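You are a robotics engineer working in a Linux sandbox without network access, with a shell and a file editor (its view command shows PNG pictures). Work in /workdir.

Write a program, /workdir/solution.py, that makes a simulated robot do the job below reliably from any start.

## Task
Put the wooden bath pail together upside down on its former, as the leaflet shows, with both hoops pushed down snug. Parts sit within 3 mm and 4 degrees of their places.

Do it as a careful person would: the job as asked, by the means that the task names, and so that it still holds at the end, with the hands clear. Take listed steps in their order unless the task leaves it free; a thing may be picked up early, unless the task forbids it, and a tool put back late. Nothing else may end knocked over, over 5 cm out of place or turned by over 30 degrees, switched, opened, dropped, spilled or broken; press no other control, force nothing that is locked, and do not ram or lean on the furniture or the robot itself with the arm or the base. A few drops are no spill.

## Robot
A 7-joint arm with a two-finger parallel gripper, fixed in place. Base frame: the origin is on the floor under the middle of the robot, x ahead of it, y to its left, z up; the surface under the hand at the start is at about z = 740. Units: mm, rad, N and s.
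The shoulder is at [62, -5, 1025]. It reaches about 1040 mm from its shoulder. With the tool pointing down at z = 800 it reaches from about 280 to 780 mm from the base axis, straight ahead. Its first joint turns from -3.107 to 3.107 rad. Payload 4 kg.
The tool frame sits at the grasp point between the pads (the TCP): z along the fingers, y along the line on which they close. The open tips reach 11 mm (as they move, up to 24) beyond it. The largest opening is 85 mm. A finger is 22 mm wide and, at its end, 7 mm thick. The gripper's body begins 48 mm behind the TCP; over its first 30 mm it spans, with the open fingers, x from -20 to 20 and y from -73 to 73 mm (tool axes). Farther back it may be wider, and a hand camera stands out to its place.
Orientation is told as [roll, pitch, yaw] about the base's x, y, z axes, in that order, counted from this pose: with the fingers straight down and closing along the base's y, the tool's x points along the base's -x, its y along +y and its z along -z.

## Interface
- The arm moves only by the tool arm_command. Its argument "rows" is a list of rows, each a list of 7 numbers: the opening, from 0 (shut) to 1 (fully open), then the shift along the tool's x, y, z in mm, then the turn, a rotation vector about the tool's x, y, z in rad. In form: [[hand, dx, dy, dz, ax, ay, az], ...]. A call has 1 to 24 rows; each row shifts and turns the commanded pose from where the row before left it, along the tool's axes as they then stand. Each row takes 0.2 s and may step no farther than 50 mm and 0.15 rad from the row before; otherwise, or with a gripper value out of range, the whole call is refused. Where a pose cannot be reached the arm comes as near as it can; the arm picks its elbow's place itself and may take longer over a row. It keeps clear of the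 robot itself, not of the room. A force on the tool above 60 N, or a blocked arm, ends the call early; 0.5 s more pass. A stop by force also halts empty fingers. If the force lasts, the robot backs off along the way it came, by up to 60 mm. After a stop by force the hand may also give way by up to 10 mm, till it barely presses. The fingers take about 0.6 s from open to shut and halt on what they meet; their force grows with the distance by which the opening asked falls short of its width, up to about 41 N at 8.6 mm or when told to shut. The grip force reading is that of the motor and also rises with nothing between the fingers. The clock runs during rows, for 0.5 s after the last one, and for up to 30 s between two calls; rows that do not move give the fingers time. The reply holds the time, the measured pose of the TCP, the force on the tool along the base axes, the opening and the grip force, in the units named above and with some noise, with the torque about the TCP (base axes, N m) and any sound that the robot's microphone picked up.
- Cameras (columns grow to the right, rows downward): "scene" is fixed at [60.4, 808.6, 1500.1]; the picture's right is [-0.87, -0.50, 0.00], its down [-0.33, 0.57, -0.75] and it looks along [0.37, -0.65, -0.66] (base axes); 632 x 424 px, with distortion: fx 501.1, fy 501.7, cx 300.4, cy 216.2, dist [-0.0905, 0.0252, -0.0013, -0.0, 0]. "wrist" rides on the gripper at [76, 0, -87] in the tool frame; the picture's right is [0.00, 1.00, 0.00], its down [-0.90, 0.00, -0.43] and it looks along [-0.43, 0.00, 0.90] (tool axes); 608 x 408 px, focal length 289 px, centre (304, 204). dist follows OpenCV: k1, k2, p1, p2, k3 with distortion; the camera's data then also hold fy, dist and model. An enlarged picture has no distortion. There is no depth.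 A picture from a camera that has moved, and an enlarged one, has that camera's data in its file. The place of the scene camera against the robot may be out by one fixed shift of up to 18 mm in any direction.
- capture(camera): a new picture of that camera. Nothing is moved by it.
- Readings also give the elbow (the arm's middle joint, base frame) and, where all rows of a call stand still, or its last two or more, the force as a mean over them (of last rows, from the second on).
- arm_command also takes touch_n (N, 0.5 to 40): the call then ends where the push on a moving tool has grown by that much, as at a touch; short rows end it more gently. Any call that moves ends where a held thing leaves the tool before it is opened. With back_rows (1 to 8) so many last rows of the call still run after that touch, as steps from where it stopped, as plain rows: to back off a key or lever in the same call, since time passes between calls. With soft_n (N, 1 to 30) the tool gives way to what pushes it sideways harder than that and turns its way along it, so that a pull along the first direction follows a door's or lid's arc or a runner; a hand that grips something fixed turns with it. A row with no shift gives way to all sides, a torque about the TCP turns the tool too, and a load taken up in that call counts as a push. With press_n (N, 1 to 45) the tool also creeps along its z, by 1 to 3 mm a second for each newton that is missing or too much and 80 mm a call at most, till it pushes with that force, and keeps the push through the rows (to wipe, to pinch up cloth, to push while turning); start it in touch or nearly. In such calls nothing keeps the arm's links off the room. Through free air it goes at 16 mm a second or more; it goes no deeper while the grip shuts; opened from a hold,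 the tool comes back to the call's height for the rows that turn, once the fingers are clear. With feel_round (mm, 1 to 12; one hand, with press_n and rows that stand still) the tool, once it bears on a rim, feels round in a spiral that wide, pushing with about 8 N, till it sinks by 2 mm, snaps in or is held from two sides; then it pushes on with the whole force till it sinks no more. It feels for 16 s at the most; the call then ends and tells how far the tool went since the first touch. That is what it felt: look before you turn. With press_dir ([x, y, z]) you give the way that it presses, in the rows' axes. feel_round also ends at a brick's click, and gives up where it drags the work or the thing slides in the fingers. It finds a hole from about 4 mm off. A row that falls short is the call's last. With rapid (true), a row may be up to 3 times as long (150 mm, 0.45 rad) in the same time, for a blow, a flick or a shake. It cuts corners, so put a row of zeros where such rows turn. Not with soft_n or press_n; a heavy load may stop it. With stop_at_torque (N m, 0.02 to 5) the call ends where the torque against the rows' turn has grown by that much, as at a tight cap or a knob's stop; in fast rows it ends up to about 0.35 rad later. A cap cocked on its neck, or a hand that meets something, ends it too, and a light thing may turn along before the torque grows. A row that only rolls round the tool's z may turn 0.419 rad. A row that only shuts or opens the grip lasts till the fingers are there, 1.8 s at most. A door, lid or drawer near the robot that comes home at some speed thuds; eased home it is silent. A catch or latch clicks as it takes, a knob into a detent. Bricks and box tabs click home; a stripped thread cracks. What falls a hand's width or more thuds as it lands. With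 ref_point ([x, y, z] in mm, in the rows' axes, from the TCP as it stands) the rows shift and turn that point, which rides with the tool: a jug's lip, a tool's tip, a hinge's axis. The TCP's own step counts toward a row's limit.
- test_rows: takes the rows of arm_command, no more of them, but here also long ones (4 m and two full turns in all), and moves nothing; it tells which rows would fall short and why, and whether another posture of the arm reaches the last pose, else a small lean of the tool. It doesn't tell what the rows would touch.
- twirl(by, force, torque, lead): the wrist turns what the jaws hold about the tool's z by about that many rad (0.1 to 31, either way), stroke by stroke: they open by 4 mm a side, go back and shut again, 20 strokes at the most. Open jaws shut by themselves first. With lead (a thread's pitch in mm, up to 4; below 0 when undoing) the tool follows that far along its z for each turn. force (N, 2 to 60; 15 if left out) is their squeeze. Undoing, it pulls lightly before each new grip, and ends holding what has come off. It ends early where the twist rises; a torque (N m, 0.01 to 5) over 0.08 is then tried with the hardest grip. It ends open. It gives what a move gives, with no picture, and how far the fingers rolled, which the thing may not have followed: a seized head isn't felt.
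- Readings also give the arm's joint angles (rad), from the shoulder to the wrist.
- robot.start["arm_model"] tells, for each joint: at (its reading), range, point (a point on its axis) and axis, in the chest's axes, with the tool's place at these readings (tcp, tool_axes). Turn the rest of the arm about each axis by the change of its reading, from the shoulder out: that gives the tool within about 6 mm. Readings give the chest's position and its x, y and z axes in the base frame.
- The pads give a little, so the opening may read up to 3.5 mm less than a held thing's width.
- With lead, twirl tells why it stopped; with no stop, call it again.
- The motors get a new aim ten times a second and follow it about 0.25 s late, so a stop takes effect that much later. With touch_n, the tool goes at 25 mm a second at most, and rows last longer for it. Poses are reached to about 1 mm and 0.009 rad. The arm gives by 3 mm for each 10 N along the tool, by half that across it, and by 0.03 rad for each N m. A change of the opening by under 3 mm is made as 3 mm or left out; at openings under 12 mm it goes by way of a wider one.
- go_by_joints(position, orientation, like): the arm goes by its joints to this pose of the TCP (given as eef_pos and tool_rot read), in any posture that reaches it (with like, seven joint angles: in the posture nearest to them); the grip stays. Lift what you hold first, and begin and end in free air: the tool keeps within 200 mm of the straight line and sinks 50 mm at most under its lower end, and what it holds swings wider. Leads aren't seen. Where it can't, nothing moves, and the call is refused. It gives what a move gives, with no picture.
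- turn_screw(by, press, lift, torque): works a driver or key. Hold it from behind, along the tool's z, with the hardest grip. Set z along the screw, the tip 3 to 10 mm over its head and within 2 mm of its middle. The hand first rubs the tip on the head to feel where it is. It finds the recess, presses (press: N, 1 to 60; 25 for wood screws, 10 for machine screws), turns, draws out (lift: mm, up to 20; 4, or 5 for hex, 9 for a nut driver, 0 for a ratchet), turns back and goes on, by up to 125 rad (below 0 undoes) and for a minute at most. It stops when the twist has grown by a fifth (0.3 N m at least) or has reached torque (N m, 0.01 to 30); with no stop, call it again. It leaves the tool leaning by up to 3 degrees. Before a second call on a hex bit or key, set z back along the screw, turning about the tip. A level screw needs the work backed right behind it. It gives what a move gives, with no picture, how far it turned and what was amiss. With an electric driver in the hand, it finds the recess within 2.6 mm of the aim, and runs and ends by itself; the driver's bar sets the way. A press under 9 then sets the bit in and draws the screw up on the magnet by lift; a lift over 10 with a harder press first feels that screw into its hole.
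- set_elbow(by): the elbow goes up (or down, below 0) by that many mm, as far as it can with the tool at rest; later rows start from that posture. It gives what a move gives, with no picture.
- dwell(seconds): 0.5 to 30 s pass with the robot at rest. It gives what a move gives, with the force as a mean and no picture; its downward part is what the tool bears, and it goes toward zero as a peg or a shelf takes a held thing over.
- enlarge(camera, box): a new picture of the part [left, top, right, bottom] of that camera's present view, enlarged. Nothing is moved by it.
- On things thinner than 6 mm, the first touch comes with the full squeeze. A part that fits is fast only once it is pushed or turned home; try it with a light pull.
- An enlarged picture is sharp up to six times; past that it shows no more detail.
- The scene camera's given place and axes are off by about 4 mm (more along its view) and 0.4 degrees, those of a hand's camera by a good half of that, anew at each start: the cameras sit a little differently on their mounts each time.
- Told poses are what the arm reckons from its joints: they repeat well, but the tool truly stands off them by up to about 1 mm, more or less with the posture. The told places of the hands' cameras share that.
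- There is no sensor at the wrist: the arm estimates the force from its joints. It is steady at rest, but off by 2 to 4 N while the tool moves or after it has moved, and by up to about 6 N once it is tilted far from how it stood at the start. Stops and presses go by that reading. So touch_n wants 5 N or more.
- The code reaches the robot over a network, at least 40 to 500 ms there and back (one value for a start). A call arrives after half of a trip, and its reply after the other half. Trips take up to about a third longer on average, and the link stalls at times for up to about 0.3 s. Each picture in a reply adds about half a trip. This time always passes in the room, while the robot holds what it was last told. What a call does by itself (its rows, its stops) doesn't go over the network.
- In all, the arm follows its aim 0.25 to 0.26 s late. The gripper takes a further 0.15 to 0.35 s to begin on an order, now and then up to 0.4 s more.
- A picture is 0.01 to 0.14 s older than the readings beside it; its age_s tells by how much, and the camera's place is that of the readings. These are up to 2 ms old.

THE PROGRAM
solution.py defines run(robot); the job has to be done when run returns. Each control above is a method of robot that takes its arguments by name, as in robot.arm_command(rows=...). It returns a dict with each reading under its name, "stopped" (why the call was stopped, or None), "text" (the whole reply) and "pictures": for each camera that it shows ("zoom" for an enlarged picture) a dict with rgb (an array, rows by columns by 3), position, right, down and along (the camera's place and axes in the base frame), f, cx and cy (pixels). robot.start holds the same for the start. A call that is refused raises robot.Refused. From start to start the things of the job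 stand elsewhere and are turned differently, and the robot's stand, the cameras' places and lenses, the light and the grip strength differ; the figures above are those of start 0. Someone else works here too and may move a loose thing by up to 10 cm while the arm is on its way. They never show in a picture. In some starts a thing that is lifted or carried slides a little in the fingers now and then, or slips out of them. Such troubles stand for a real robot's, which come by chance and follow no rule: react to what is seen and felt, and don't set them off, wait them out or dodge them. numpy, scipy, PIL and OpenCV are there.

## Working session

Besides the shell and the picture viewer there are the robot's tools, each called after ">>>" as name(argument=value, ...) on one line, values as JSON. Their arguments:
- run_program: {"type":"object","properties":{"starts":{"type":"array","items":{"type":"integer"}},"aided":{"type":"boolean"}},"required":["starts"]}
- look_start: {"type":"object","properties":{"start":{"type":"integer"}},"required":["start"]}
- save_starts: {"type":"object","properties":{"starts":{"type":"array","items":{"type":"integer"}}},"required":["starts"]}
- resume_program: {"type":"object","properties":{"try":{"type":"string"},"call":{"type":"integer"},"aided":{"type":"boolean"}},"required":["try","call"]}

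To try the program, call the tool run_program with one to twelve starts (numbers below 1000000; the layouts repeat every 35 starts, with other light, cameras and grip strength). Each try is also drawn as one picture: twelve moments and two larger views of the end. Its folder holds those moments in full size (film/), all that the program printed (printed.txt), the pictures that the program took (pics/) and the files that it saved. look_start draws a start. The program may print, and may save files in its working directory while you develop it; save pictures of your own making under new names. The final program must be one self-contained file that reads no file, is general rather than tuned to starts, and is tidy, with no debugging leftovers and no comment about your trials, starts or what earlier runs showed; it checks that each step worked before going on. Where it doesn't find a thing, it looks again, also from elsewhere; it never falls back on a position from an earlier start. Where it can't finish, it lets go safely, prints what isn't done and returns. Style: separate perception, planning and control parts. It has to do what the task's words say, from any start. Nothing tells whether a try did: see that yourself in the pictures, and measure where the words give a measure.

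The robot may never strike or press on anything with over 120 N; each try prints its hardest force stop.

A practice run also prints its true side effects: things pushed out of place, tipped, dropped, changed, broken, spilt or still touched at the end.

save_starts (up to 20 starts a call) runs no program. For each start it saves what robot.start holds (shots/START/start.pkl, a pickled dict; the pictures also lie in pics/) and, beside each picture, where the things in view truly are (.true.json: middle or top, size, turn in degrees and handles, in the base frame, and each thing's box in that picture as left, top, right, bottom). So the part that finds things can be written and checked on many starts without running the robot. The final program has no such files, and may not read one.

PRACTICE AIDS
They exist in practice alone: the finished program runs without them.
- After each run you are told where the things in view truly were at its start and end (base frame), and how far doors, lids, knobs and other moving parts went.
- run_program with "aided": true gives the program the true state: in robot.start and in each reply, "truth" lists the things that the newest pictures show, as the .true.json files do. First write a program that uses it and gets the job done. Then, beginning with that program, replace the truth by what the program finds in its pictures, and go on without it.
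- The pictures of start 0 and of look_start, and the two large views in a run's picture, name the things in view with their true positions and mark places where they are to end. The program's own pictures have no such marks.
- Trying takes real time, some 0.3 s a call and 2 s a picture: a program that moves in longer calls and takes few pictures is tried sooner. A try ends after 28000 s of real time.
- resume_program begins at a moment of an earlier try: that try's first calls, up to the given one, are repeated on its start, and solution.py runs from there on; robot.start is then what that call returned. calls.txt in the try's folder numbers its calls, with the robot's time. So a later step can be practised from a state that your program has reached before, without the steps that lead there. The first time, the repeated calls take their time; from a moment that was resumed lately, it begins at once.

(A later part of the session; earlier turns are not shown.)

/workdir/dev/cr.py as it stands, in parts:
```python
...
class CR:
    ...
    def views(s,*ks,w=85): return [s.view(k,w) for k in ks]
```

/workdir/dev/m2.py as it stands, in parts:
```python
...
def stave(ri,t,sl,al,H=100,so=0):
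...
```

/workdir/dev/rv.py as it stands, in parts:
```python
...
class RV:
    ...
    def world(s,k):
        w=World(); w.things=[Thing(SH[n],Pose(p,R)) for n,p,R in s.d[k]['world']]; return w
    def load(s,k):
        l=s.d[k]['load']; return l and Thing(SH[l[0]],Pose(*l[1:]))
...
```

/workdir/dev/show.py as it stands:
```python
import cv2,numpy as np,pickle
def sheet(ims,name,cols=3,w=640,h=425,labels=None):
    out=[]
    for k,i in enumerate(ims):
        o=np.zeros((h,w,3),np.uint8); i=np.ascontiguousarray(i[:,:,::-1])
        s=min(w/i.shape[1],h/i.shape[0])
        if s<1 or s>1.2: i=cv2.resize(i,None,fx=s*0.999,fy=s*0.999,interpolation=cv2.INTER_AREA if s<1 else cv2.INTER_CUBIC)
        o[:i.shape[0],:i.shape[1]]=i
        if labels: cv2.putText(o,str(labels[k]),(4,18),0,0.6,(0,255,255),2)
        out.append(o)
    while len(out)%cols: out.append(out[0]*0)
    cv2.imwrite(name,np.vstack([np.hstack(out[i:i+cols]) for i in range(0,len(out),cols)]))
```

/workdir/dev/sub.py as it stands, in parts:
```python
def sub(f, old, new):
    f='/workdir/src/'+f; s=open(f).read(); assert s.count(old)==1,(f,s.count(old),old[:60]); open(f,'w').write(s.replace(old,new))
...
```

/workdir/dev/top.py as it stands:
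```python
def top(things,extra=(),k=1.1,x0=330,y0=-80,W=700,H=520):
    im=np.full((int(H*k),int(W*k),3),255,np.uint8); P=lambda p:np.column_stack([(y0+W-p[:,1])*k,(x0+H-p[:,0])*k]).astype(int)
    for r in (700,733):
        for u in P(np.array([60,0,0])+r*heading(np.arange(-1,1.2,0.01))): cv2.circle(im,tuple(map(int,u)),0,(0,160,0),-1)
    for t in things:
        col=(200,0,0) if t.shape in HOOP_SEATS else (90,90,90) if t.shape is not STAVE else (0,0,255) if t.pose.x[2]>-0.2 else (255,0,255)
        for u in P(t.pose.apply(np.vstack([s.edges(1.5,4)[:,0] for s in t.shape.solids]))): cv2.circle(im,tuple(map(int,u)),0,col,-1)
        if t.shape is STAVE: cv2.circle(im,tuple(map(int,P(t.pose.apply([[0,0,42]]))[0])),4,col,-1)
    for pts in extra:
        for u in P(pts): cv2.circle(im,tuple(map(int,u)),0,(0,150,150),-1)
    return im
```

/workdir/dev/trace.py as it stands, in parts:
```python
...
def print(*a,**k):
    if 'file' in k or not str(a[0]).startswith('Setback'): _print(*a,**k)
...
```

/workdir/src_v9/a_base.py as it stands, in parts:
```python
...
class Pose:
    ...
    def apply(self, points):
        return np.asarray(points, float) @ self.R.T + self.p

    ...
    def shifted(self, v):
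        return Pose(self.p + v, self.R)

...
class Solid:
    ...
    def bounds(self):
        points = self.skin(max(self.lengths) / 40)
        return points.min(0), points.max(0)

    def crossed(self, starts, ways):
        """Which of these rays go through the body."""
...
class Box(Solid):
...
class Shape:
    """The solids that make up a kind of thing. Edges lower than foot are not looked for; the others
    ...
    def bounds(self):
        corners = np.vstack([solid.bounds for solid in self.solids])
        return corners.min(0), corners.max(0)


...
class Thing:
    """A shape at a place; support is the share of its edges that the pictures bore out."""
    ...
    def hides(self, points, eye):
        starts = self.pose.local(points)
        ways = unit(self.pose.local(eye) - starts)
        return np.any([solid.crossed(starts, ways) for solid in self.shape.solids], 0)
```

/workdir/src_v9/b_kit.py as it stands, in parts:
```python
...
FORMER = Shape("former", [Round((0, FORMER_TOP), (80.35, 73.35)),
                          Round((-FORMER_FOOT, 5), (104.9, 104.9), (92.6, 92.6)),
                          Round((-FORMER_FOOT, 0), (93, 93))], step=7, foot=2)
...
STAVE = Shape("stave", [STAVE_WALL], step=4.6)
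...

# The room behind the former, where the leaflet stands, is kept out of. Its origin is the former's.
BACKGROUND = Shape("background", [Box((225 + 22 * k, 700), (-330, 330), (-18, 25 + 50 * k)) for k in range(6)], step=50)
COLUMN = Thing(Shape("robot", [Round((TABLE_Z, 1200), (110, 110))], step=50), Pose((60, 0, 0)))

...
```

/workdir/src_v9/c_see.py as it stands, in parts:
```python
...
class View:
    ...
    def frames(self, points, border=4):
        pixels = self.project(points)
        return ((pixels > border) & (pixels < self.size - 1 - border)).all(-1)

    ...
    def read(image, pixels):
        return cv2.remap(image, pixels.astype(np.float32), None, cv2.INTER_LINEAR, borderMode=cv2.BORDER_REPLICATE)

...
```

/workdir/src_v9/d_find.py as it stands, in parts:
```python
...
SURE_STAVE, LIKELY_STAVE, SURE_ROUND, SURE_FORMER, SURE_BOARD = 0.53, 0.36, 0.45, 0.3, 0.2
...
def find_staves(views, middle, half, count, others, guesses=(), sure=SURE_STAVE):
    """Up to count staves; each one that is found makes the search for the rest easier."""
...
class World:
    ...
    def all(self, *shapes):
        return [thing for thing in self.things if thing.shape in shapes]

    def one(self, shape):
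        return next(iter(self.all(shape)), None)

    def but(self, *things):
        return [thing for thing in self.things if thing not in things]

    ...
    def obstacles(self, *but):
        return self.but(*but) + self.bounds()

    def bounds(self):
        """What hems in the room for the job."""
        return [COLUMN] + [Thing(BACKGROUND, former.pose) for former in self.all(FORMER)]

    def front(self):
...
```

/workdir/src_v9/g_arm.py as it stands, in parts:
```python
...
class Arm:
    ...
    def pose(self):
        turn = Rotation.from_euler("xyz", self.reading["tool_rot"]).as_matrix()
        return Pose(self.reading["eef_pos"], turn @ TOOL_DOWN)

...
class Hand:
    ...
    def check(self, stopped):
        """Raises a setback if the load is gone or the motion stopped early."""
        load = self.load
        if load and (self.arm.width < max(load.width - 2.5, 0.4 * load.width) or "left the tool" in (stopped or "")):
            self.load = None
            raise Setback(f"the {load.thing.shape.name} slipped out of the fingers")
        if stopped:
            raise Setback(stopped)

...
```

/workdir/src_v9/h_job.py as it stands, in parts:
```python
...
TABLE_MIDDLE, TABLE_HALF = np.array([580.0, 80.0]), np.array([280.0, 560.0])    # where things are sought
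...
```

```bash
cd /workdir && cat src/c_see.py; cat dev/vs.py; cat dev/rv.py
```

```text
# =============================================================================================
# Perception: pictures
# =============================================================================================

class Camera:
    """The wrist camera: where it is told to sit on the tool, and by how much it truly sits otherwise."""

    def __init__(self, picture, tool):
        self.told = tool.inv() @ self.told_pose(picture)
        self.error = Pose()
        self.focal, self.centre = picture["f"], np.array([picture["cx"], picture["cy"]])
        self.size = np.array(picture["rgb"].shape[1::-1])
        self.board_hue = None       # as this camera shows it in this light; pale wood is yellower

    @staticmethod
    def told_pose(picture):
        return Pose.from_axes(picture["position"], picture["down"], picture["along"])

    @property
    def sight(self):
        """The line, in the tool's axes, to the middle of what the fingers leave free of the picture."""
        return self.told.R @ unit([0, -0.12, 1])

    def aimed(self, R, target, distance):
        """The tool pose with these axes that has the target on that line."""
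        return Pose(target - R @ (self.told.p + distance * self.sight), R)

    def box_around(self, points, tool):
        """The part of the picture to enlarge so as to see these points."""
        local = (tool @ self.told @ self.error).local(points)
        pixels = local[:, :2] / np.maximum(local[:, 2:], 20) * self.focal + self.centre
        low, high = np.clip([pixels.min(0) - 8, pixels.max(0) + 8], 0, self.size)
        half = self.size / 2 * np.clip(((high - low) / self.size).max(), 0.2, 1)
        middle = np.clip((low + high) / 2, half, self.size - half)
        return [int(round(edge)) for edge in (*(middle - half), *(middle + half))]


class View:
    """One picture of the wrist camera, with the place from which it was taken."""

    def __init__(self, picture, camera, opening):
        self.camera, self.told, self.opening = camera, Camera.told_pose(picture), opening
        self.focal, self.centre = picture["f"], np.array([picture["cx"], picture["cy"]]) - 0.5
        self.colour = picture["rgb"].astype(np.float32)
        self.size = np.array(self.colour.shape[1::-1])
        self.tool = self.told @ camera.told.inv()
        self.fingers = Thing(fingers(round(opening)), self.tool)
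        self.load = []          # what the fingers held, where it hides other things

    pose = property(lambda self: self.told @ self.camera.error)

    def project(self, points):
        local = self.pose.local(points)
        return local[..., :2] / np.maximum(local[..., 2:], 1) * self.focal + self.centre

    def frames(self, points, border=4):
        pixels = self.project(points)
        return ((pixels > border) & (pixels < self.size - 1 - border)).all(-1)

    @staticmethod
    def read(image, pixels):
        return cv2.remap(image, pixels.astype(np.float32), None, cv2.INTER_LINEAR, borderMode=cv2.BORDER_REPLICATE)

    def open_part(self, things):
        """1 for the pixels that look past the fingers, their load and these things."""
        mask = np.ones(self.colour.shape[:2], np.float32)
        bodies = [self.tool.apply(list(product(*zip(box.low - 1.5, box.high + 1.5))))
                  for box in self.fingers.shape.solids]
        for points in bodies + [thing.pose.apply(thing.shape.skin) for thing in (*self.load, *things)]:
            cv2.fillConvexPoly(mask, cv2.convexHull(np.clip(self.project(points), -1e4, 1e4).astype(np.int32)), 0)
        mask[[0, -1]] = mask[:, [0, -1]] = 0
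        return mask

    @cached_property
    def channels(self):
        return np.moveaxis(cv2.GaussianBlur(self.colour, (0, 0), 0.8) + 3, 2, 0)

    @property
    def hue(self):
        """Of each reddish pixel, in degrees, less what comes of its brightness."""
        red, green, blue = self.channels
        return 60 * (green - blue + 1) / (np.maximum(red - blue, 0) + 1) - 0.04 * green

    def likeness(self, material):
        """From 0 to 1, how much each pixel looks like an edge, copper, dark wood, pale wood or lit pale wood."""
        red, green, blue = self.channels
        if material == "edge":
            return cv2.GaussianBlur(np.minimum(np.hypot(*np.gradient(green + blue)) / 25, 1), (0, 0), 1.2)
        warmth = np.log(red / green)
        if material in ("copper", "dark"):
            return np.interp(warmth, (0.45, 0.85) if material == "copper" else (0.08, 0.22), (0, 1)).astype(np.float32)
        likeness = np.interp(warmth, (0.16, 0.26), (1, 0)) * np.interp(green, (125, 180), (0, 1))
        if material == "pale":
            yellow = np.interp(self.hue - self.camera.board_hue, (2.5, 5.3), (0, 1))
            yellow *= np.interp(green, (40, 70), (0, 1))
            likeness = np.maximum(likeness, cv2.morphologyEx(yellow, cv2.MORPH_OPEN, np.ones((3, 3), np.uint8)))
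        return (likeness * np.interp(warmth, (-0.08, -0.02), (0, 1))).astype(np.float32)

    def material(self, material, things=()):
        """Two layers: the likeness of what is seen past the fingers and the things, and 1 for those pixels."""
        mask = self.open_part(things)
        return np.dstack([self.likeness(material) * mask, mask])

    @cached_property
    def pale_wood(self):
        return self.material("pale")

    def visible_edges(self, thing, others):
        """Which of the thing's edge points can be seen, and are not run together with another edge."""
        edges = thing.shape.edges
        points = thing.pose.apply(edges[:, 0])
        sight = unit(thing.pose.local(self.pose.p) - edges[:, 0])
        facing = np.sort(np.einsum("nij,nj->ni", edges[:, 2:], sight), 1)
        seen = self.frames(points) & (facing[:, 1] > 0.1) & (np.abs(np.sum(edges[:, 1] * sight, 1)) < 0.97)
        seen &= (facing[:, 0] < 0.03) | (facing[:, 0] > 0.12)
        for other in (self.fingers, thing, *self.load, *others):
            if seen.any():
                seen[seen] = ~other.hides(points[seen], self.pose.p)
        return seen

    def find_edges(self, points, tangents, reach):
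        """Looks across each edge point for the edge in the picture, up to about reach mm away.

        Returns how far it lies, in mm; the direction in space along which that is measured;
        how clear the edge is, from 0 to 1; and the pixels per mm."""
        pose = self.pose
        local = pose.local(points)
        pixels, scale = self.project(points), self.focal / local[:, 2]
        along = unit(self.project(points + 0.1 * tangents) - pixels)
        across = along[:, ::-1] * [1, -1]
        width = np.clip(reach * scale, 1.2, 40)[:, None]
        count = int(2 * (1.6 * width.max() + 3))
        steps = np.arange(-count, count + 1) * 0.5
        line = pixels[:, None] + across[:, None] * steps[:, None]
        profile = sum(self.read(self.colour, line + k * along[:, None]) for k in (-1.6, 0, 1.6)) / 3
        slope = 2 * np.sqrt((gaussian_filter1d(profile, 1.7, 1, order=1) ** 2).mean(2))
        before, peak, after = slope[:, :-2], slope[:, 1:-1], slope[:, 2:]
        clearness = np.where((peak >= before) & (peak > after), peak ** 2 / (peak ** 2 + 7.0 ** 2), 0)
        merit = clearness * peak ** 0.3 * np.exp(-0.5 * (steps[1:-1] / width) ** 2)
        best = np.arange(len(points)), merit.argmax(1)
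        bend = np.minimum(before[best] - 2 * peak[best] + after[best], -1e-6)
        offset = steps[1:-1][best[1]] + 0.25 * np.clip((before[best] - after[best]) / bend, -2, 2)
        way = np.column_stack([across, -np.sum(across * local[:, :2], 1) / local[:, 2]]) @ pose.R.T
        return offset / scale, way, clearness[best], scale


# =============================================================================================
# Perception: fitting known shapes to the edges in pictures
# =============================================================================================

FREE = (30, 30, 30, 0.5, 0.5, 0.5)          # how far a guess may be off: mm along and rad about three axes
FREE_ROUND = (30, 30, 30, 0.3, 0.3, 1e-5)
ON_TOP = (30, 30, 0.05, 1e-5, 1e-5, 0.5)
ON_TOP_ROUND = (30, 30, 0.05, 1e-5, 1e-5, 1e-5)
FAR, NEAR = (7, 5, 3.5, 2.5, 1.5, 1, 0.7), (2.5, 1.5, 1, 0.7)       # mm within which edges are sought, turn by turn


def fit(guess, views, slack=FREE, reaches=FAR, others=(), axes=np.eye(3), calibrate=False):
    """The thing moved to where its edges meet those in the views. slack is counted along the axes
    (columns); others may hide parts of it. With calibrate, the camera's error is fitted as well."""
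    thing, camera = guess.at(guess.pose), views[0].camera
    edges = guess.shape.edges
    frame = np.kron(np.eye(2), axes)
    stiffness = np.zeros((12, 12))
    stiffness[:6, :6] = frame / np.square(slack) @ frame.T
    stiffness[6:, 6:] = np.diag(1 / np.square([2.5, 2.5, 3.5, 0.004, 0.004, 0.004]) if calibrate else np.full(6, 1e14))
    for turn, reach in enumerate(reaches):
        if turn in (0, len(reaches) // 2):
            seen = [view.visible_edges(thing, others) for view in views]
        rows = []
        for view, shown in zip(views, seen):
            if shown.any():
                points = thing.pose.apply(edges[shown, 0])
                offset, way, clearness, scale = view.find_edges(points, edges[shown, 1] @ thing.pose.R.T, reach)
                eye = view.pose
                rows.append(np.column_stack([way, np.cross(points - thing.pose.p, way), -way @ eye.R,
                                             -np.cross(points - eye.p, way) @ eye.R, offset, clearness, scale]))
        if sum(map(len, rows)) < 12:
            return Thing(guess.shape, guess.pose, 0.0)
        rows = np.vstack(rows)
        J, (offset, clearness, scale) = rows[:, :12], rows[:, 12:].T
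        moved = np.r_[thing.pose.p - guess.pose.p, rotvec(thing.pose.R @ guess.pose.R.T),
                      calibrate * camera.error.p, calibrate * rotvec(camera.error.R)]
        noise, step = np.hypot(0.3, 0.35 / scale), np.zeros(12)
        for spread in (0.8 * reach, 0.5 * reach, 0.3 * reach, 0.3 * reach):
            weight = 0.15 * clearness / noise ** 2 / (1 + ((offset - J @ step) / np.maximum(noise, spread)) ** 2) ** 1.5
            step = np.linalg.solve((J.T * weight) @ J + stiffness, (J.T * weight) @ offset - stiffness @ moved)
        thing.pose = thing.pose.turned(step[3:6]).shifted(step[:3])
        if calibrate:
            camera.error = camera.error @ Pose(step[6:9], rot(step[9:]))
    counts = np.where(at_joints(thing, others), 0.25, 1)
    thing.support = float(np.average(clearness * np.exp(-0.5 * ((offset - J @ step) / (1.4 * noise)) ** 2),
                                     weights=np.concatenate([counts[shown] for shown in seen])))
    return thing


def at_joints(thing, others):
    """Which of the thing's edge points lie against an upright stave; a tight joint hardly shows."""
    points = thing.pose.apply(thing.shape.edges[:, 0])
    touching = np.zeros(len(points), bool)
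    for other in others:
        if other.shape is thing.shape is STAVE and other.pose.z[2] > 0.99:
            touching |= other.distance(points, 3.0) < 2
    return touching


def best_of(things):
    return max(things, key=lambda thing: thing.support)


def polish(thing, views, slack=FREE, others=(), tries=6):
    """Shakes a fit out of wrong pairings of edges by fitting again from places close by."""
    chance = np.random.default_rng(0)
    for _ in range(tries):
        shift, turn = np.split(chance.normal(size=6) * np.minimum(slack, [1.6] * 3 + [0.025] * 3), 2)
        thing = best_of([thing, fit(thing.at(thing.pose.turned(turn).shifted(shift)), views, slack, NEAR, others)])
    return thing
import sys,glob,pickle,cv2,numpy as np
# vs.py cols w run:k,k,k run:k ...
cols=int(sys.argv[1]); w=int(sys.argv[2]); h=w*2//3; ims=[]
for a in sys.argv[3:]:
    r,ks=a.split(':'); d=pickle.load(open(sorted(glob.glob(f'/workdir/runs/*{r}'))[-1]+'/views.pkl','rb'))
    for k in eval(f'[{ks}]'):
        im=cv2.resize(cv2.imdecode(d[k]['rgb'],1)[:,:,::-1],(w,h),interpolation=cv2.INTER_AREA)
        cv2.putText(im,f'{r} {k}',(3,14),0,0.45,(0,0,0),3); cv2.putText(im,f'{r} {k}',(3,14),0,0.45,(0,255,255),1); ims.append(im)
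S=np.zeros((h*((len(ims)+cols-1)//cols),w*cols,3),np.uint8)
for i,im in enumerate(ims): S[h*(i//cols):h*(i//cols+1),w*(i%cols):w*(i%cols+1)]=im
cv2.imwrite('/workdir/v/a.png',S)
exec(open('/workdir/dev/ds.py').read()); exec(open('/workdir/dev/top.py').read())
SH={x.name:x for x in (FORMER,RACK,TRAY,THIN_HOOP,BROAD_HOOP,BOTTOM,STAVE,PEDESTAL)}
st=pickle.load(open('/workdir/shots/0/start.pkl','rb')); kin=Kinematics(st)
import os
HUES=pickle.load(open('/workdir/dev/hues.pkl','rb')) if os.path.exists('/workdir/dev/hues.pkl') else {}
class RV:
    def __init__(s,run):
        s.dir=sorted(glob.glob(f'/workdir/runs/*{run}'))[-1]; s.d=pickle.load(open(s.dir+'/views.pkl','rb'))
    def cam(s,k):
        c=Camera.__new__(Camera); e=s.d[k]['cam']; c.told=Pose(*e[:2]); c.error=Pose(*e[2:]); c.focal=289.4; c.centre=np.array([304,204]); c.size=np.array([608,408]); c.board_hue=HUES.get(getattr(s,'dir','').split('start')[-1],23.3); return c
    def view(s,k,cam=None):
        e=s.d[k]; P=Pose(*e['told'])
        return View(dict(rgb=cv2.imdecode(e['rgb'],1),f=e['f'],cx=e['c'][0]+.5,cy=e['c'][1]+.5,position=P.p,down=P.y,along=P.z),cam or s.cam(k),e['w'])
    def views(s,*ks):
        c=s.cam(ks[-1]); return [s.view(k,c) for k in ks]
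    def world(s,k):
        w=World(); w.things=[Thing(SH[n],Pose(p,R)) for n,p,R in s.d[k]['world']]; return w
    def load(s,k):
        l=s.d[k]['load']; return l and Thing(SH[l[0]],Pose(*l[1:]))
    def show(s,ks,cols=3,w=500,over=True):
        ims=[]
        for k in ks:
            v=s.view(k); T=[t for t in s.world(k).things if t.shape not in (RACK,TRAY,PEDESTAL)]; l=s.load(k)
            ims.append(draw(v,(T+([l.at(v.tool@l.pose)] if l else [])) if over else [],1,s.world(k).all(RACK),crop=False))
        sheet(ims,'/workdir/v/a.png',cols,w,w*2//3,list(ks))
if __name__=='__main__' and len(sys.argv)>2 and sys.argv[0].endswith('rv.py'):
    RV(sys.argv[1]).show(eval(sys.argv[2]),*map(int,sys.argv[3:]))
```

```bash
cd /workdir && python3 dev/vs.py 4 400 "038_start1023:106,107,108,109,110,111,112,136,137,138,144,145" && python3 - <<'E'
import glob,pickle
seen={}
for f in sorted(glob.glob('/workdir/runs/*/views.pkl')):
    try: d=pickle.load(open(f,'rb'))
    except Exception: continue
    for e in d:
        for t in e.get('truth') or []:
            if not any(w in t['name'] for w in ('stave','hoop','bottom','former')): seen.setdefault((f.split('start')[-1].split('/')[0],t['name']),t)
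for k,v in list(seen.items())[:30]: print(k,{a:b for a,b in v.items() if a not in('name','box')})
E
```

```text
('12', 'bath pail leaflet') {'centre': [992.0, 145.0, 873.0], 'size': [420.0, 193.0, 265.0], 'yaw': -96.0, 'tilt': 0, 'foot_top_z': [740.0, 1005.0]}
('0', 'bath pail leaflet') {'centre': [838.0, 72.0, 873.0], 'size': [420.0, 193.0, 265.0], 'yaw': -87.0, 'tilt': 0, 'foot_top_z': [740.0, 1005.0]}
('1', 'bath pail leaflet') {'centre': [887.0, 185.0, 873.0], 'size': [420.0, 193.0, 265.0], 'yaw': -89.0, 'tilt': 0, 'foot_top_z': [740.0, 1005.0]}
('12', 'yellow t-shirt') {'centre': [1078.0, -266.0, 772.0], 'corners': [[1177.0, -310.0, 742.0], [1007.0, -166.0, 743.0], [977.0, -215.0, 744.0], [1125.0, -383.0, 748.0]], 'top_z': 851.0, 'own_corners': [[999.0, -270.0, 741.0], [1071.0, -262.0, 741.0], [1127.0, -364.0, 741.0], [1023.0, -189.0, 741.0]], 'lies_open': 0.2, 'neck': [1162.0, -288.0, 745.0]}
('14', 'bath pail leaflet') {'centre': [857.0, 116.0, 873.0], 'size': [420.0, 193.0, 265.0], 'yaw': -84.0, 'tilt': 0, 'foot_top_z': [740.0, 1005.0]}
('14', 'blue shorts') {'centre': [969.0, 546.0, 774.0], 'corners': [[1050.0, 422.0, 743.0], [1024.0, 651.0, 741.0], [876.0, 620.0, 774.0], [931.0, 397.0, 742.0]], 'top_z': 855.0, 'own_corners': [[923.0, 556.0, 741.0], [932.0, 426.0, 741.0], [1037.0, 427.0, 745.0], [1062.0, 575.0, 742.0]], 'lies_open': 0.18, 'neck': [989.0, 470.0, 741.0]}
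('14', 'yellow t-shirt') {'centre': [978.0, -266.0, 772.0], 'corners': [[1077.0, -310.0, 742.0], [907.0, -166.0, 743.0], [877.0, -215.0, 744.0], [1025.0, -384.0, 748.0]], 'top_z': 851.0, 'own_corners': [[899.0, -270.0, 741.0], [971.0, -262.0, 741.0], [1027.0, -364.0, 741.0], [923.0, -189.0, 741.0]], 'lies_open': 0.2, 'neck': [1062.0, -288.0, 745.0]}
('10', 'bath pail leaflet') {'centre': [1004.0, -16.0, 873.0], 'size': [420.0, 193.0, 265.0], 'yaw': -105.0, 'tilt': 0, 'foot_top_z': [740.0, 1005.0]}
('11', 'bath pail leaflet') {'centre': [968.0, 29.0, 873.0], 'size': [420.0, 193.0, 265.0], 'yaw': -85.0, 'tilt': 0, 'foot_top_z': [740.0, 1005.0]}
('13', 'bath pail leaflet') {'centre': [926.0, -27.0, 873.0], 'size': [420.0, 193.0, 265.0], 'yaw': -99.0, 'tilt': 0, 'foot_top_z': [740.0, 1005.0]}
('17', 'bath pail leaflet') {'centre': [883.0, 22.0, 873.0], 'size': [420.0, 193.0, 265.0], 'yaw': -79.0, 'tilt': 0, 'foot_top_z': [740.0, 1005.0]}
('2', 'bath pail leaflet') {'centre': [898.0, 23.0, 873.0], 'size': [420.0, 193.0, 265.0], 'yaw': -88.0, 'tilt': 0, 'foot_top_z': [740.0, 1005.0]}
('20', 'bath pail leaflet') {'centre': [974.0, 90.0, 873.0], 'size': [420.0, 193.0, 265.0], 'yaw': -79.0, 'tilt': 0, 'foot_top_z': [740.0, 1005.0]}
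('21', 'bath pail leaflet') {'centre': [970.0, -1.0, 873.0], 'size': [420.0, 193.0, 265.0], 'yaw': -70.0, 'tilt': 0, 'foot_top_z': [740.0, 1005.0]}
('21', 'blue shorts') {'centre': [1069.0, 395.0, 774.0], 'corners': [[1150.0, 272.0, 743.0], [1124.0, 501.0, 741.0], [976.0, 470.0, 774.0], [1031.0, 247.0, 742.0]], 'top_z': 855.0, 'own_corners': [[1023.0, 406.0, 741.0], [1032.0, 276.0, 741.0], [1137.0, 277.0, 745.0], [1162.0, 425.0, 742.0]], 'lies_open': 0.18, 'neck': [1089.0, 320.0, 741.0]}
('32', 'bath pail leaflet') {'centre': [939.0, -27.0, 873.0], 'size': [420.0, 193.0, 265.0], 'yaw': -103.0, 'tilt': 0, 'foot_top_z': [740.0, 1005.0]}
('33', 'blue shorts') {'centre': [969.0, 446.0, 774.0], 'corners': [[1050.0, 322.0, 743.0], [1024.0, 551.0, 741.0], [876.0, 520.0, 774.0], [931.0, 297.0, 742.0]], 'top_z': 855.0, 'own_corners': [[923.0, 456.0, 741.0], [932.0, 327.0, 741.0], [1036.0, 328.0, 745.0], [1062.0, 476.0, 742.0]], 'lies_open': 0.18, 'neck': [989.0, 370.0, 741.0]}
('5', 'bath pail leaflet') {'centre': [908.0, 73.0, 873.0], 'size': [420.0, 193.0, 265.0], 'yaw': -95.0, 'tilt': 0, 'foot_top_z': [740.0, 1005.0]}
('5', 'blue shorts') {'centre': [1019.0, 446.0, 774.0], 'corners': [[1100.0, 322.0, 743.0], [1074.0, 551.0, 741.0], [926.0, 520.0, 774.0], [981.0, 297.0, 742.0]], 'top_z': 855.0, 'own_corners': [[973.0, 456.0, 741.0], [982.0, 327.0, 741.0], [1086.0, 328.0, 745.0], [1112.0, 476.0, 742.0]], 'lies_open': 0.18, 'neck': [1039.0, 370.0, 741.0]}
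('7', 'bath pail leaflet') {'centre': [926.0, 90.0, 873.0], 'size': [420.0, 193.0, 265.0], 'yaw': -73.0, 'tilt': 0, 'foot_top_z': [740.0, 1005.0]}
('9', 'bath pail leaflet') {'centre': [888.0, -36.0, 873.0], 'size': [420.0, 193.0, 265.0], 'yaw': -77.0, 'tilt': 0, 'foot_top_z': [740.0, 1005.0]}
('9', 'blue shorts') {'centre': [969.0, 396.0, 774.0], 'corners': [[1050.0, 272.0, 743.0], [1024.0, 501.0, 741.0], [876.0, 470.0, 774.0], [931.0, 247.0, 742.0]], 'top_z': 855.0, 'own_corners': [[923.0, 406.0, 741.0], [932.0, 276.0, 741.0], [1037.0, 277.0, 745.0], [1062.0, 425.0, 742.0]], 'lies_open': 0.18, 'neck': [989.0, 320.0, 741.0]}
('3', 'bath pail leaflet') {'centre': [938.0, 158.0, 873.0], 'size': [420.0, 193.0, 265.0], 'yaw': -97.0, 'tilt': 0, 'foot_top_z': [740.0, 1005.0]}
('3', 'yellow t-shirt') {'centre': [1028.0, -266.0, 772.0], 'corners': [[1127.0, -310.0, 742.0], [957.0, -166.0, 743.0], [927.0, -215.0, 744.0], [1075.0, -384.0, 748.0]], 'top_z': 851.0, 'own_corners': [[949.0, -270.0, 741.0], [1021.0, -262.0, 741.0], [1077.0, -364.0, 741.0], [973.0, -189.0, 741.0]], 'lies_open': 0.2, 'neck': [1112.0, -288.0, 745.0]}
('6', 'bath pail leaflet') {'centre': [1039.0, 58.0, 873.0], 'size': [420.0, 193.0, 265.0], 'yaw': -95.0, 'tilt': 0, 'foot_top_z': [740.0, 1005.0]}
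('6', 'yellow t-shirt') {'centre': [1128.0, -366.0, 772.0], 'corners': [[1227.0, -410.0, 742.0], [1057.0, -266.0, 743.0], [1027.0, -315.0, 744.0], [1175.0, -484.0, 748.0]], 'top_z': 851.0, 'own_corners': [[1049.0, -370.0, 741.0], [1121.0, -362.0, 741.0], [1177.0, -464.0, 741.0], [1073.0, -289.0, 741.0]], 'lies_open': 0.2, 'neck': [1212.0, -388.0, 745.0]}
('8', 'bath pail leaflet') {'centre': [890.0, 142.0, 873.0], 'size': [420.0, 193.0, 265.0], 'yaw': -83.0, 'tilt': 0, 'foot_top_z': [740.0, 1005.0]}
('16', 'bath pail leaflet') {'centre': [983.0, 10.0, 873.0], 'size': [420.0, 193.0, 265.0], 'yaw': -93.0, 'tilt': 0, 'foot_top_z': [740.0, 1005.0]}
('16', 'yellow t-shirt') {'centre': [1128.0, -366.0, 772.0], 'corners': [[1227.0, -410.0, 742.0], [1057.0, -266.0, 743.0], [1027.0, -315.0, 744.0], [1175.0, -484.0, 748.0]], 'top_z': 851.0, 'own_corners': [[1049.0, -370.0, 741.0], [1121.0, -362.0, 741.0], [1177.0, -464.0, 741.0], [1073.0, -289.0, 741.0]], 'lies_open': 0.2, 'neck': [1212.0, -388.0, 745.0]}
('8', 'yellow t-shirt') {'centre': [1028.0, -266.0, 772.0], 'corners': [[1127.0, -310.0, 742.0], [957.0, -166.0, 743.0], [927.0, -215.0, 744.0], [1075.0, -384.0, 748.0]], 'top_z': 851.0, 'own_corners': [[949.0, -270.0, 741.0], [1021.0, -262.0, 741.0], [1077.0, -364.0, 741.0], [973.0, -189.0, 741.0]], 'lies_open': 0.2, 'neck': [1112.0, -288.0, 745.0]}
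```

View /workdir/v/a.png

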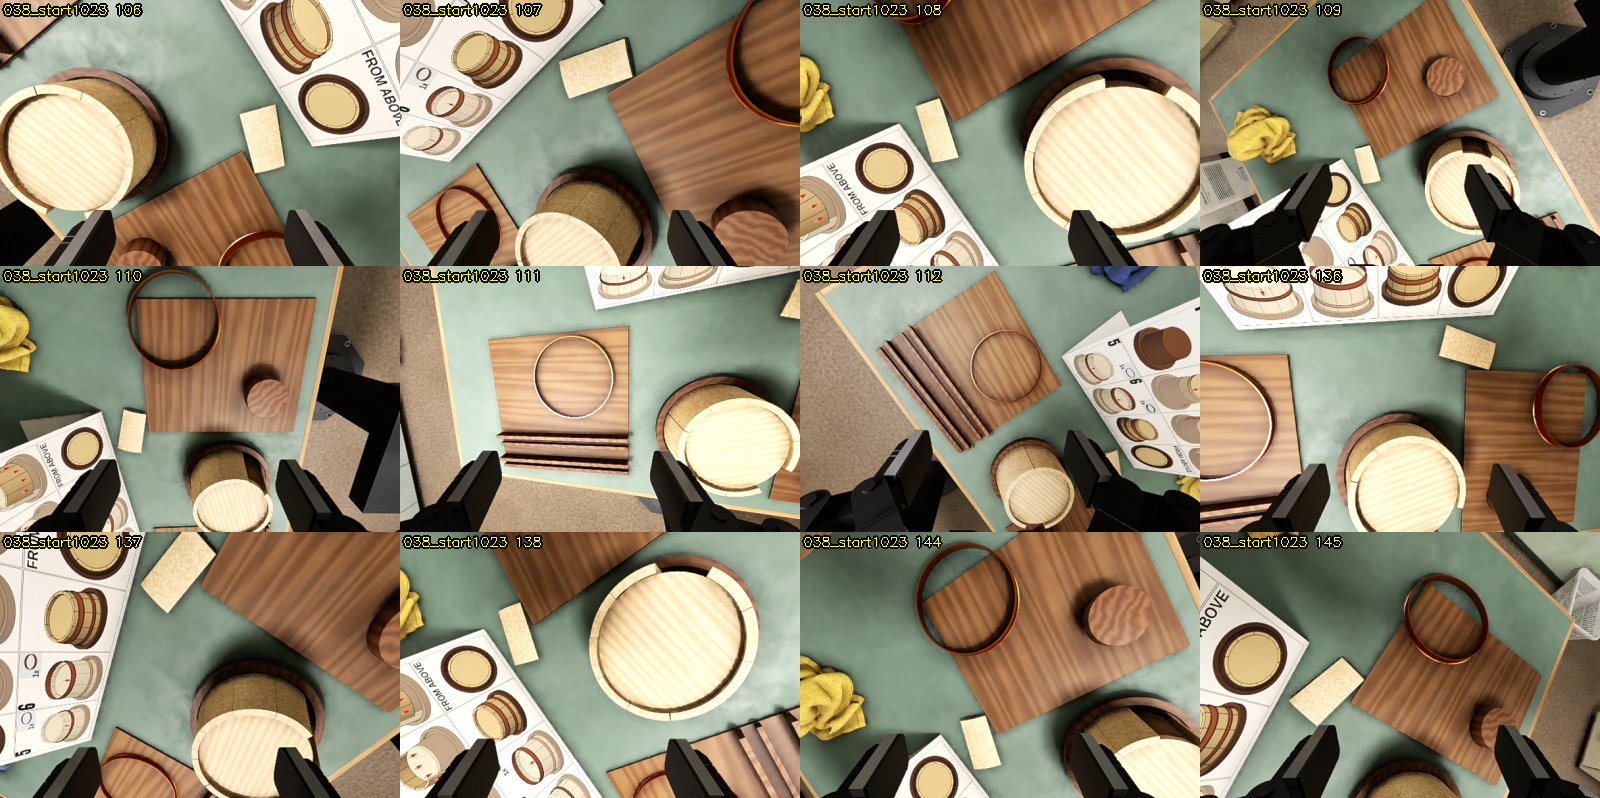

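```bash
cd /workdir && cat dev/ds.py | head -30; cat > /tmp/a.py <<'E'
exec(open('/workdir/dev/rv.py').read())
import time
r=RV('038_start1023')
for ks,mid,half,sure in (((106,107,108),(672.8,21.4),130,SURE_STAVE),((109,110,111,112),TABLE_MIDDLE,TABLE_HALF,LIKELY_STAVE),((136,137,138,139),(664,80),150,SURE_STAVE)):
    vs=r.views(*ks); w=r.world(ks[-1])
    for name,b in (('bg',w.bounds()),('none',[COLUMN])):
        t=time.time(); f=find_staves(vs,np.array(mid),half,1,w.things+b,(),sure)
        print(ks,name,[(s.pose.p.round(1),round(s.support,2)) for s in f],round(time.time()-t,1))
E
python3 /tmp/a.py
```

```text
import sys,glob,pickle,time; sys.path.insert(0,'/workdir/dev')
from show import *
exec(''.join(open(f).read() for f in sorted(glob.glob('/workdir/src/*.py'))))
np.set_printoptions(suppress=True,linewidth=170,precision=2)
def raw(start,name='d1.pkl'):
    d=pickle.load(open(sorted(glob.glob(f'/workdir/runs/*_start{start}/{name}'))[-1],'rb'))
    for v in d['views']: v['pic']['rgb']=cv2.imdecode(v['pic']['rgb'],1)
    return d
STARTS=[3,5,9,25,10,18,20,21,26,27,29,33,15,19]
class DS:
    def __init__(s,start,name='d1.pkl'):
        d=raw(start,name); s.truth=d['truth']; v0=d['views'][0]
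        s.cam=Camera(dict(v0['pic'],f=289.4,cx=304,cy=204),Pose(v0['p'],v0['R'])); s.cam.told=Pose(*d['told'])
        s.views=[]
        for v in d['views']:
            w=View(v['pic'],s.cam,v['w']); w.tag=v['tag']; s.views.append(w)
    def V(s,*tags): return [v for v in s.views if v.tag in tags]
    def T(s,n): return [t for t in s.truth if n in t['name']]
    def C(s,n): return np.array(s.T(n)[0]['centre'],float)
def draw(view,things,k=2,others=(),crop=True,pad=30):
    im=cv2.resize(view.colour.astype(np.uint8),None,fx=k,fy=k,interpolation=cv2.INTER_CUBIC); U=[]
    for t in things:
        seen=view.visible_edges(t,[o for o in list(things)+list(others) if o is not t])
        u=(view.project(t.pose.apply(t.shape.edges[seen,0]))+0.5)*k-0.5; U.append(u)
        for p in u: cv2.circle(im,(int(round(p[0]*8)),int(round(p[1]*8))),10,(0,0,255),-1,cv2.LINE_AA,3)
    U=np.vstack(U) if U else []
    if crop and len(U):
        a=np.maximum(U.min(0)-pad,0).astype(int); b=(U.max(0)+pad).astype(int); im=im[a[1]:b[1],a[0]:b[0]]
    return im
def setup(s):
(106, 107, 108) bg [] 3.7
(106, 107, 108) none [(array([755.8, -31.4, 745.2]), np.float64(0.74))] 3.2
(109, 110, 111, 112) bg [(array([ 390.6, -312. ,  793.6]), np.float64(0.54))] 5.0
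(109, 110, 111, 112) none [(array([755.4, -31.1, 745.9]), 0.7)] 5.4
(136, 137, 138, 139) bg [] 3.9
(136, 137, 138, 139) none [(array([755.4, -31.1, 745.5]), 0.79)] 3.7
```

```bash
cd /workdir && cat > /tmp/a.py <<'E'
exec(open('/workdir/dev/rv.py').read())
runs=sorted(glob.glob('/workdir/runs/03[78]_*'))[int(sys.argv[1])::2]
for d in runs:
    r=RV(d.split('/')[-1]); w=r.world(20); f=w.one(FORMER).pose.p
    out=[]
    L=[l.split() for l in open(d+'/trace.txt') if '== review' in l or '== overview' in l or '== locate' in l or '== gauge' in l]
    n=0
    for l in L[1:]:
        k=int(l[6]); ks=list(range(k,k+(4 if l[2]=='overview' else 3)))
        if ks[-1]>=len(r.d): continue
        vs=r.views(*ks); w=r.world(min(ks[-1]+1,len(r.d)-1))
        for y in (-130,130):
            mid=f+[330,y,30]
            if sum(v.frames(mid) for v in vs)>=2 and n<4:
                n+=1
                fs=find_staves(vs,mid[:2],110,1,w.things+[COLUMN],(),LIKELY_STAVE)
                out+=[(l[2][:3],(s.pose.p-f*[1,1,0]).round(),round(float(s.support),2)) for s in fs]
    print(d[-4:],n,out,flush=True)
E
(OMP_NUM_THREADS=1 python3 /tmp/a.py 0 > /tmp/o0 2>&1 &  OMP_NUM_THREADS=1 python3 /tmp/a.py 1 > /tmp/o1 2>&1; wait); cat /tmp/o0 /tmp/o1 | sed 's/array//g'
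```

```text
1012 0 []
1014 0 []
1016 4 [('ove', ([308., -29., 747.]), 0.38), ('ove', ([303., 171., 752.]), 0.57), ('ove', ([281.,  80., 770.]), 0.59), ('loc', ([333.,  76., 793.]), 0.45)]
1018 4 [('ove', ([325., 213., 763.]), 0.67), ('ove', ([ 407., -135.,  828.]), 0.55), ('ove', ([ 297., -134.,  813.]), 0.58), ('rev', ([324., 213., 765.]), 0.51)]
1020 1 [('ove', ([271., 141., 765.]), 0.52)]
1022 0 []
1005 1 [('ove', ([435., 229., 803.]), 0.5)]
1009 2 [('ove', ([ 310., -148.,  786.]), 0.42), ('ove', ([235., 189., 791.]), 0.8)]
1016 0 []
1018 3 [('ove', ([ 382., -102.,  767.]), 0.49), ('ove', ([348., 237., 762.]), 0.48), ('ove', ([ 289., -152.,  799.]), 0.5)]
1031 0 []
1034 1 [('ove', ([250.,  89., 781.]), 0.56)]
1013 4 [('ove', ([ 336., -147.,  770.]), 0.48), ('ove', ([365., 218., 760.]), 0.48), ('ove', ([ 293., -103.,  769.]), 0.5), ('ove', ([ 379., -135.,  789.]), 0.65)]
1015 3 [('ove', ([330., 197., 794.]), 0.56), ('ove', ([ 324., -197.,  783.]), 0.63), ('ove', ([301., 212., 812.]), 0.49)]
1017 4 [('ove', ([351., 165., 751.]), 0.5), ('ove', ([329.,  24., 769.]), 0.48), ('ove', ([ 355., -156.,  763.]), 0.67), ('ove', ([331.,  96., 769.]), 0.47)]
1019 0 []
1021 0 []
1023 4 [('ove', ([ 324., -143.,  782.]), 0.58), ('ove', ([372., -53., 773.]), 0.36), ('ove', ([252., 191., 765.]), 0.6), ('ove', ([ 411., -124.,  774.]), 0.53)]
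1007 0 []
1013 3 [('ove', ([366., 210., 759.]), 0.56), ('ove', ([ 293., -102.,  766.]), 0.42), ('ove', ([360., 215., 761.]), 0.58)]
1017 4 [('ove', ([ 374., -171.,  767.]), 0.49), ('ove', ([350., 164., 750.]), 0.43), ('ove', ([ 353., -156.,  766.]), 0.52), ('ove', ([350.,  55., 762.]), 0.55)]
1023 4 [('ove', ([ 427., -147.,  796.]), 0.9), ('rev', ([ 221., -130.,  745.]), 0.74), ('ove', ([ 221., -130.,  746.]), 0.7), ('rev', ([263., 216., 803.]), 0.42)]
1033 0 []
1045 0 []
```

```bash
cd /workdir && cat dev/cold.py && python3 - <<'E'
exec(open('/workdir/dev/sub.py').read())
sub('a_base.py','''        return np.any([solid.crossed(starts, ways) for solid in self.shape.solids], 0)
''','''        return np.any([solid.crossed(starts, ways) for solid in self.shape.solids], 0)


class Zone(Thing):
    """A space to keep out of; it hides nothing."""

    def hides(self, points, eye):
        return np.zeros(len(points), bool)
''')
sub('b_kit.py','''# The room behind the former, where the leaflet stands, is kept out of. Its origin is the former's.
BACKGROUND = Shape("background", [Box((225 + 22 * k, 700), (-330, 330), (-18, 25 + 50 * k)) for k in range(6)], step=50)
''','''# The leaflet stands in the background, which begins so far behind the former. Only a flat stave can lie under it.
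ROOM_BEHIND = 225.0
BACKGROUND = Shape("background", [Box((22 * k, 475), (-330, 330), (4, 25 + 50 * k)) for k in range(6)], step=50)
''')
sub('d_find.py','''        return self.but(*but) + self.bounds()

    def bounds(self):
        """What hems in the room for the job."""
        return [COLUMN] + [Thing(BACKGROUND, former.pose) for former in self.all(FORMER)]
''','''        return self.but(*but) + self.bounds(*(thing for thing in but if thing.shape is STAVE))

    def bounds(self, *staves):
        """What hems in the room for the job, which reaches at least as far back as these staves."""
        back = max((stave.pose.apply(STAVE.skin)[:, 0].max() for stave in staves), default=0)
        return [COLUMN] + [Zone(BACKGROUND, former.pose.shifted(X * max(ROOM_BEHIND, back - former.pose.p[0])))
                           for former in self.all(FORMER)]
''')
E
grep -n "BACKGROUND\|obstacles(" src/*.py | cut -c1-150; (OMP_NUM_THREADS=1 python3 /tmp/a.py 0 > /tmp/o0 2>&1 &  OMP_NUM_THREADS=1 python3 /tmp/a.py 1 > /tmp/o1 2>&1; wait); cat /tmp/o0 /tmp/o1 | sed 's/array//g' | grep -v " 0 \[\]"
```

```text
# ---- cold start from an earlier try (dev only)
def run(robot):
    st=_pk.load(open(f"/workdir/shots/{_START}/start.pkl",'rb'))
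    r=_Robot(robot); r.start=st; j=Job(r); _J[0]=j; a=j.arm; a.reading=robot.dwell(seconds=0.5); a.aim=a.pose; a.opening=float(min(a.width,85))
    try: j.run()
    except Exception: _log(_tb.format_exc()); print(_tb.format_exc()[-600:])
    _pk.dump(_VIEWS,open('views.pkl','wb')); print('t',round(j.arm.reading['t']),'calls',j.hand.robot.n,'pics',len(_VIEWS),'cpu',round(_tm.process_time()))
src/b_kit.py:48:BACKGROUND = Shape("background", [Box((22 * k, 475), (-330, 330), (4, 25 + 50 * k)) for k in range(6)], step=50)
src/d_find.py:344:    def obstacles(self, *but):
src/d_find.py:350:        return [COLUMN] + [Zone(BACKGROUND, former.pose.shifted(X * max(ROOM_BEHIND, back - former.pose.p[0])))
src/f_plan.py:252:    others, boards = world.obstacles(stave), world.all(RACK, TRAY)
src/f_plan.py:369:        ways = {self.first_free(lifting_ways(self.world, tool, held), body, self.world.obstacles(), leeway): more
src/f_plan.py:376:        inside, relief = self.world.front() + WELL_INSIDE, Relief(self.world.obstacles(), radius)
src/f_plan.py:400:            if reached.all() and clearance(body[::3], between(poses, 20), self.world.obstacles()) > 3:
src/f_plan.py:407:        sunk = Relief(self.world.obstacles(), 12).under(points) + 15 - points[..., 2]
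src/f_plan.py:424:            if clearance(body, [tools[best]], self.world.obstacles()) > 12 and not self.mishaps_at(tools[best].p, 20):
src/f_plan.py:485:        return next(filter(None, (plan(held, opening, self.world.obstacles()) for plan in plans)), None)
src/f_plan.py:506:            others = world.obstacles(stave)
src/f_plan.py:520:                     if clearance(hand_points(12), between(way.poses), self.world.obstacles(drags[way])) > 2), None)
src/h_job.py:169:            world.things += find_staves(views, middle[:2], radius, self.missing, world.obstacles(), guesses)
src/h_job.py:181:            views, others = self.overview(), world.obstacles()
src/h_job.py:274:        grip = next(self.planner.free_grips(grips, world.obstacles(thing)), None)
src/h_job.py:285:            bottom_ways(world, held), hand_points(22), world.obstacles(), 0.3))
src/h_job.py:293:        way = need(self.planner.first_free(centring_ways(world, bottom), hand_points(40), world.obstacles(bottom), 1.0),
src/h_job.py:374:            hoop_ways(world, held), hand_points(14), world.obstacles(*world.all(STAVE)), 0.3))
src/h_job.py:387:        others = world.obstacles(hoop, *world.all(STAVE))
1016 4 [('ove', ([308., -29., 747.]), 0.38), ('ove', ([303., 171., 752.]), 0.57), ('ove', ([281.,  80., 770.]), 0.59), ('loc', ([333.,  76., 793.]), 0.45)]
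1018 4 [('ove', ([325., 213., 763.]), 0.67), ('ove', ([ 407., -135.,  828.]), 0.55), ('ove', ([ 297., -134.,  813.]), 0.58), ('rev', ([324., 213., 765.]), 0.51)]
1020 1 [('ove', ([271., 141., 765.]), 0.52)]
1005 1 [('ove', ([435., 229., 803.]), 0.5)]
1009 2 [('ove', ([ 310., -148.,  786.]), 0.42), ('ove', ([235., 189., 791.]), 0.8)]
1018 3 [('ove', ([ 382., -102.,  767.]), 0.49), ('ove', ([348., 237., 762.]), 0.48), ('ove', ([ 289., -152.,  799.]), 0.5)]
1034 1 [('ove', ([250.,  89., 781.]), 0.56)]
1013 4 [('ove', ([ 336., -147.,  770.]), 0.48), ('ove', ([365., 218., 760.]), 0.48), ('ove', ([ 293., -103.,  769.]), 0.5), ('ove', ([ 379., -135.,  789.]), 0.65)]
1015 3 [('ove', ([330., 197., 794.]), 0.56), ('ove', ([ 324., -197.,  783.]), 0.63), ('ove', ([301., 212., 812.]), 0.49)]
1017 4 [('ove', ([351., 165., 751.]), 0.5), ('ove', ([329.,  24., 769.]), 0.48), ('ove', ([ 355., -156.,  763.]), 0.67), ('ove', ([331.,  96., 769.]), 0.47)]
1023 4 [('ove', ([ 324., -143.,  782.]), 0.58), ('ove', ([372., -53., 773.]), 0.36), ('ove', ([252., 191., 765.]), 0.6), ('ove', ([ 411., -124.,  774.]), 0.53)]
1013 3 [('ove', ([366., 210., 759.]), 0.56), ('ove', ([ 293., -102.,  766.]), 0.42), ('ove', ([360., 215., 761.]), 0.58)]
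1017 4 [('ove', ([ 374., -171.,  767.]), 0.49), ('ove', ([350., 164., 750.]), 0.43), ('ove', ([ 353., -156.,  766.]), 0.52), ('ove', ([350.,  55., 762.]), 0.55)]
1023 4 [('ove', ([ 427., -147.,  796.]), 0.9), ('rev', ([ 221., -130.,  745.]), 0.74), ('ove', ([ 221., -130.,  746.]), 0.7), ('rev', ([263., 216., 803.]), 0.42)]
```

```bash
cd /workdir && sed -i 's/w.things+\[COLUMN\]/w.obstacles()/' /tmp/a.py; (OMP_NUM_THREADS=1 python3 /tmp/a.py 0 > /tmp/o0 2>&1 &  OMP_NUM_THREADS=1 python3 /tmp/a.py 1 > /tmp/o1 2>&1; wait); cat /tmp/o0 /tmp/o1 | sed 's/array//g' | grep -v " \[\]"; for d in runs/038_*; do echo "$d $(grep SETBACK $d/trace.txt | sed -E 's/ +SETBACK//; s/the stave //; s/out of the fingers//' | cut -c1-60 | tr '\n' ';')"; done
```

```text
1016 4 [('ove', ([ 308., -141.,  750.]), 0.41), ('ove', ([303., 171., 752.]), 0.57), ('ove', ([306.,  93., 751.]), 0.44), ('loc', ([304., 180., 752.]), 0.66)]
1018 4 [('ove', ([ 296., -106.,  747.]), 0.37)]
1020 1 [('ove', ([285., 242., 750.]), 0.4)]
1005 1 [('ove', ([361., 234., 749.]), 0.47)]
1009 2 [('ove', ([252., 190., 748.]), 0.56)]
1018 3 [('ove', ([315., 215., 753.]), 0.45)]
1013 4 [('ove', ([361., 205., 757.]), 0.4), ('ove', ([317., -98., 749.]), 0.42), ('ove', ([317., -90., 748.]), 0.47)]
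1015 3 [('ove', ([287., 162., 746.]), 0.48), ('ove', ([ 305., -154.,  751.]), 0.5), ('ove', ([287., 168., 751.]), 0.47)]
1017 4 [('ove', ([351., 165., 751.]), 0.48), ('ove', ([352., 164., 745.]), 0.44), ('ove', ([ 384., -120.,  751.]), 0.43), ('ove', ([352., 143., 746.]), 0.43)]
1023 4 [('ove', ([ 352., -101.,  752.]), 0.8), ('ove', ([ 303., -126.,  748.]), 0.46)]
1013 3 [('ove', ([380.,  15., 747.]), 0.38), ('ove', ([ 317., -101.,  745.]), 0.42), ('ove', ([368., 204., 751.]), 0.63)]
1017 4 [('ove', ([ 361., -157.,  748.]), 0.43), ('ove', ([350., 165., 750.]), 0.41), ('ove', ([ 362., -155.,  752.]), 0.41), ('ove', ([356.,  45., 749.]), 0.47)]
1023 4 [('rev', ([ 221., -130.,  745.]), 0.74), ('ove', ([ 221., -130.,  746.]), 0.7)]
runs/038_start1005 
runs/038_start1007 761 the broad hoop slipped ;
runs/038_start1009 
runs/038_start1013 341 slipped ;808 slipped ;
runs/038_start1016 
runs/038_start1017 376 has not gone down into the groove;391 something is in the way;404 something is in the way;780 the thin hoop slipped ;
runs/038_start1018 273 slipped ;
runs/038_start1023 463 slipped ;688 slipped ;987 a stave is not found;1347 a stave is not found;1655 a stave is not found;
runs/038_start1031 
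runs/038_start1033 
runs/038_start1034 
runs/038_start1045 473 slipped ;740 the broad hoop slipped ;
```

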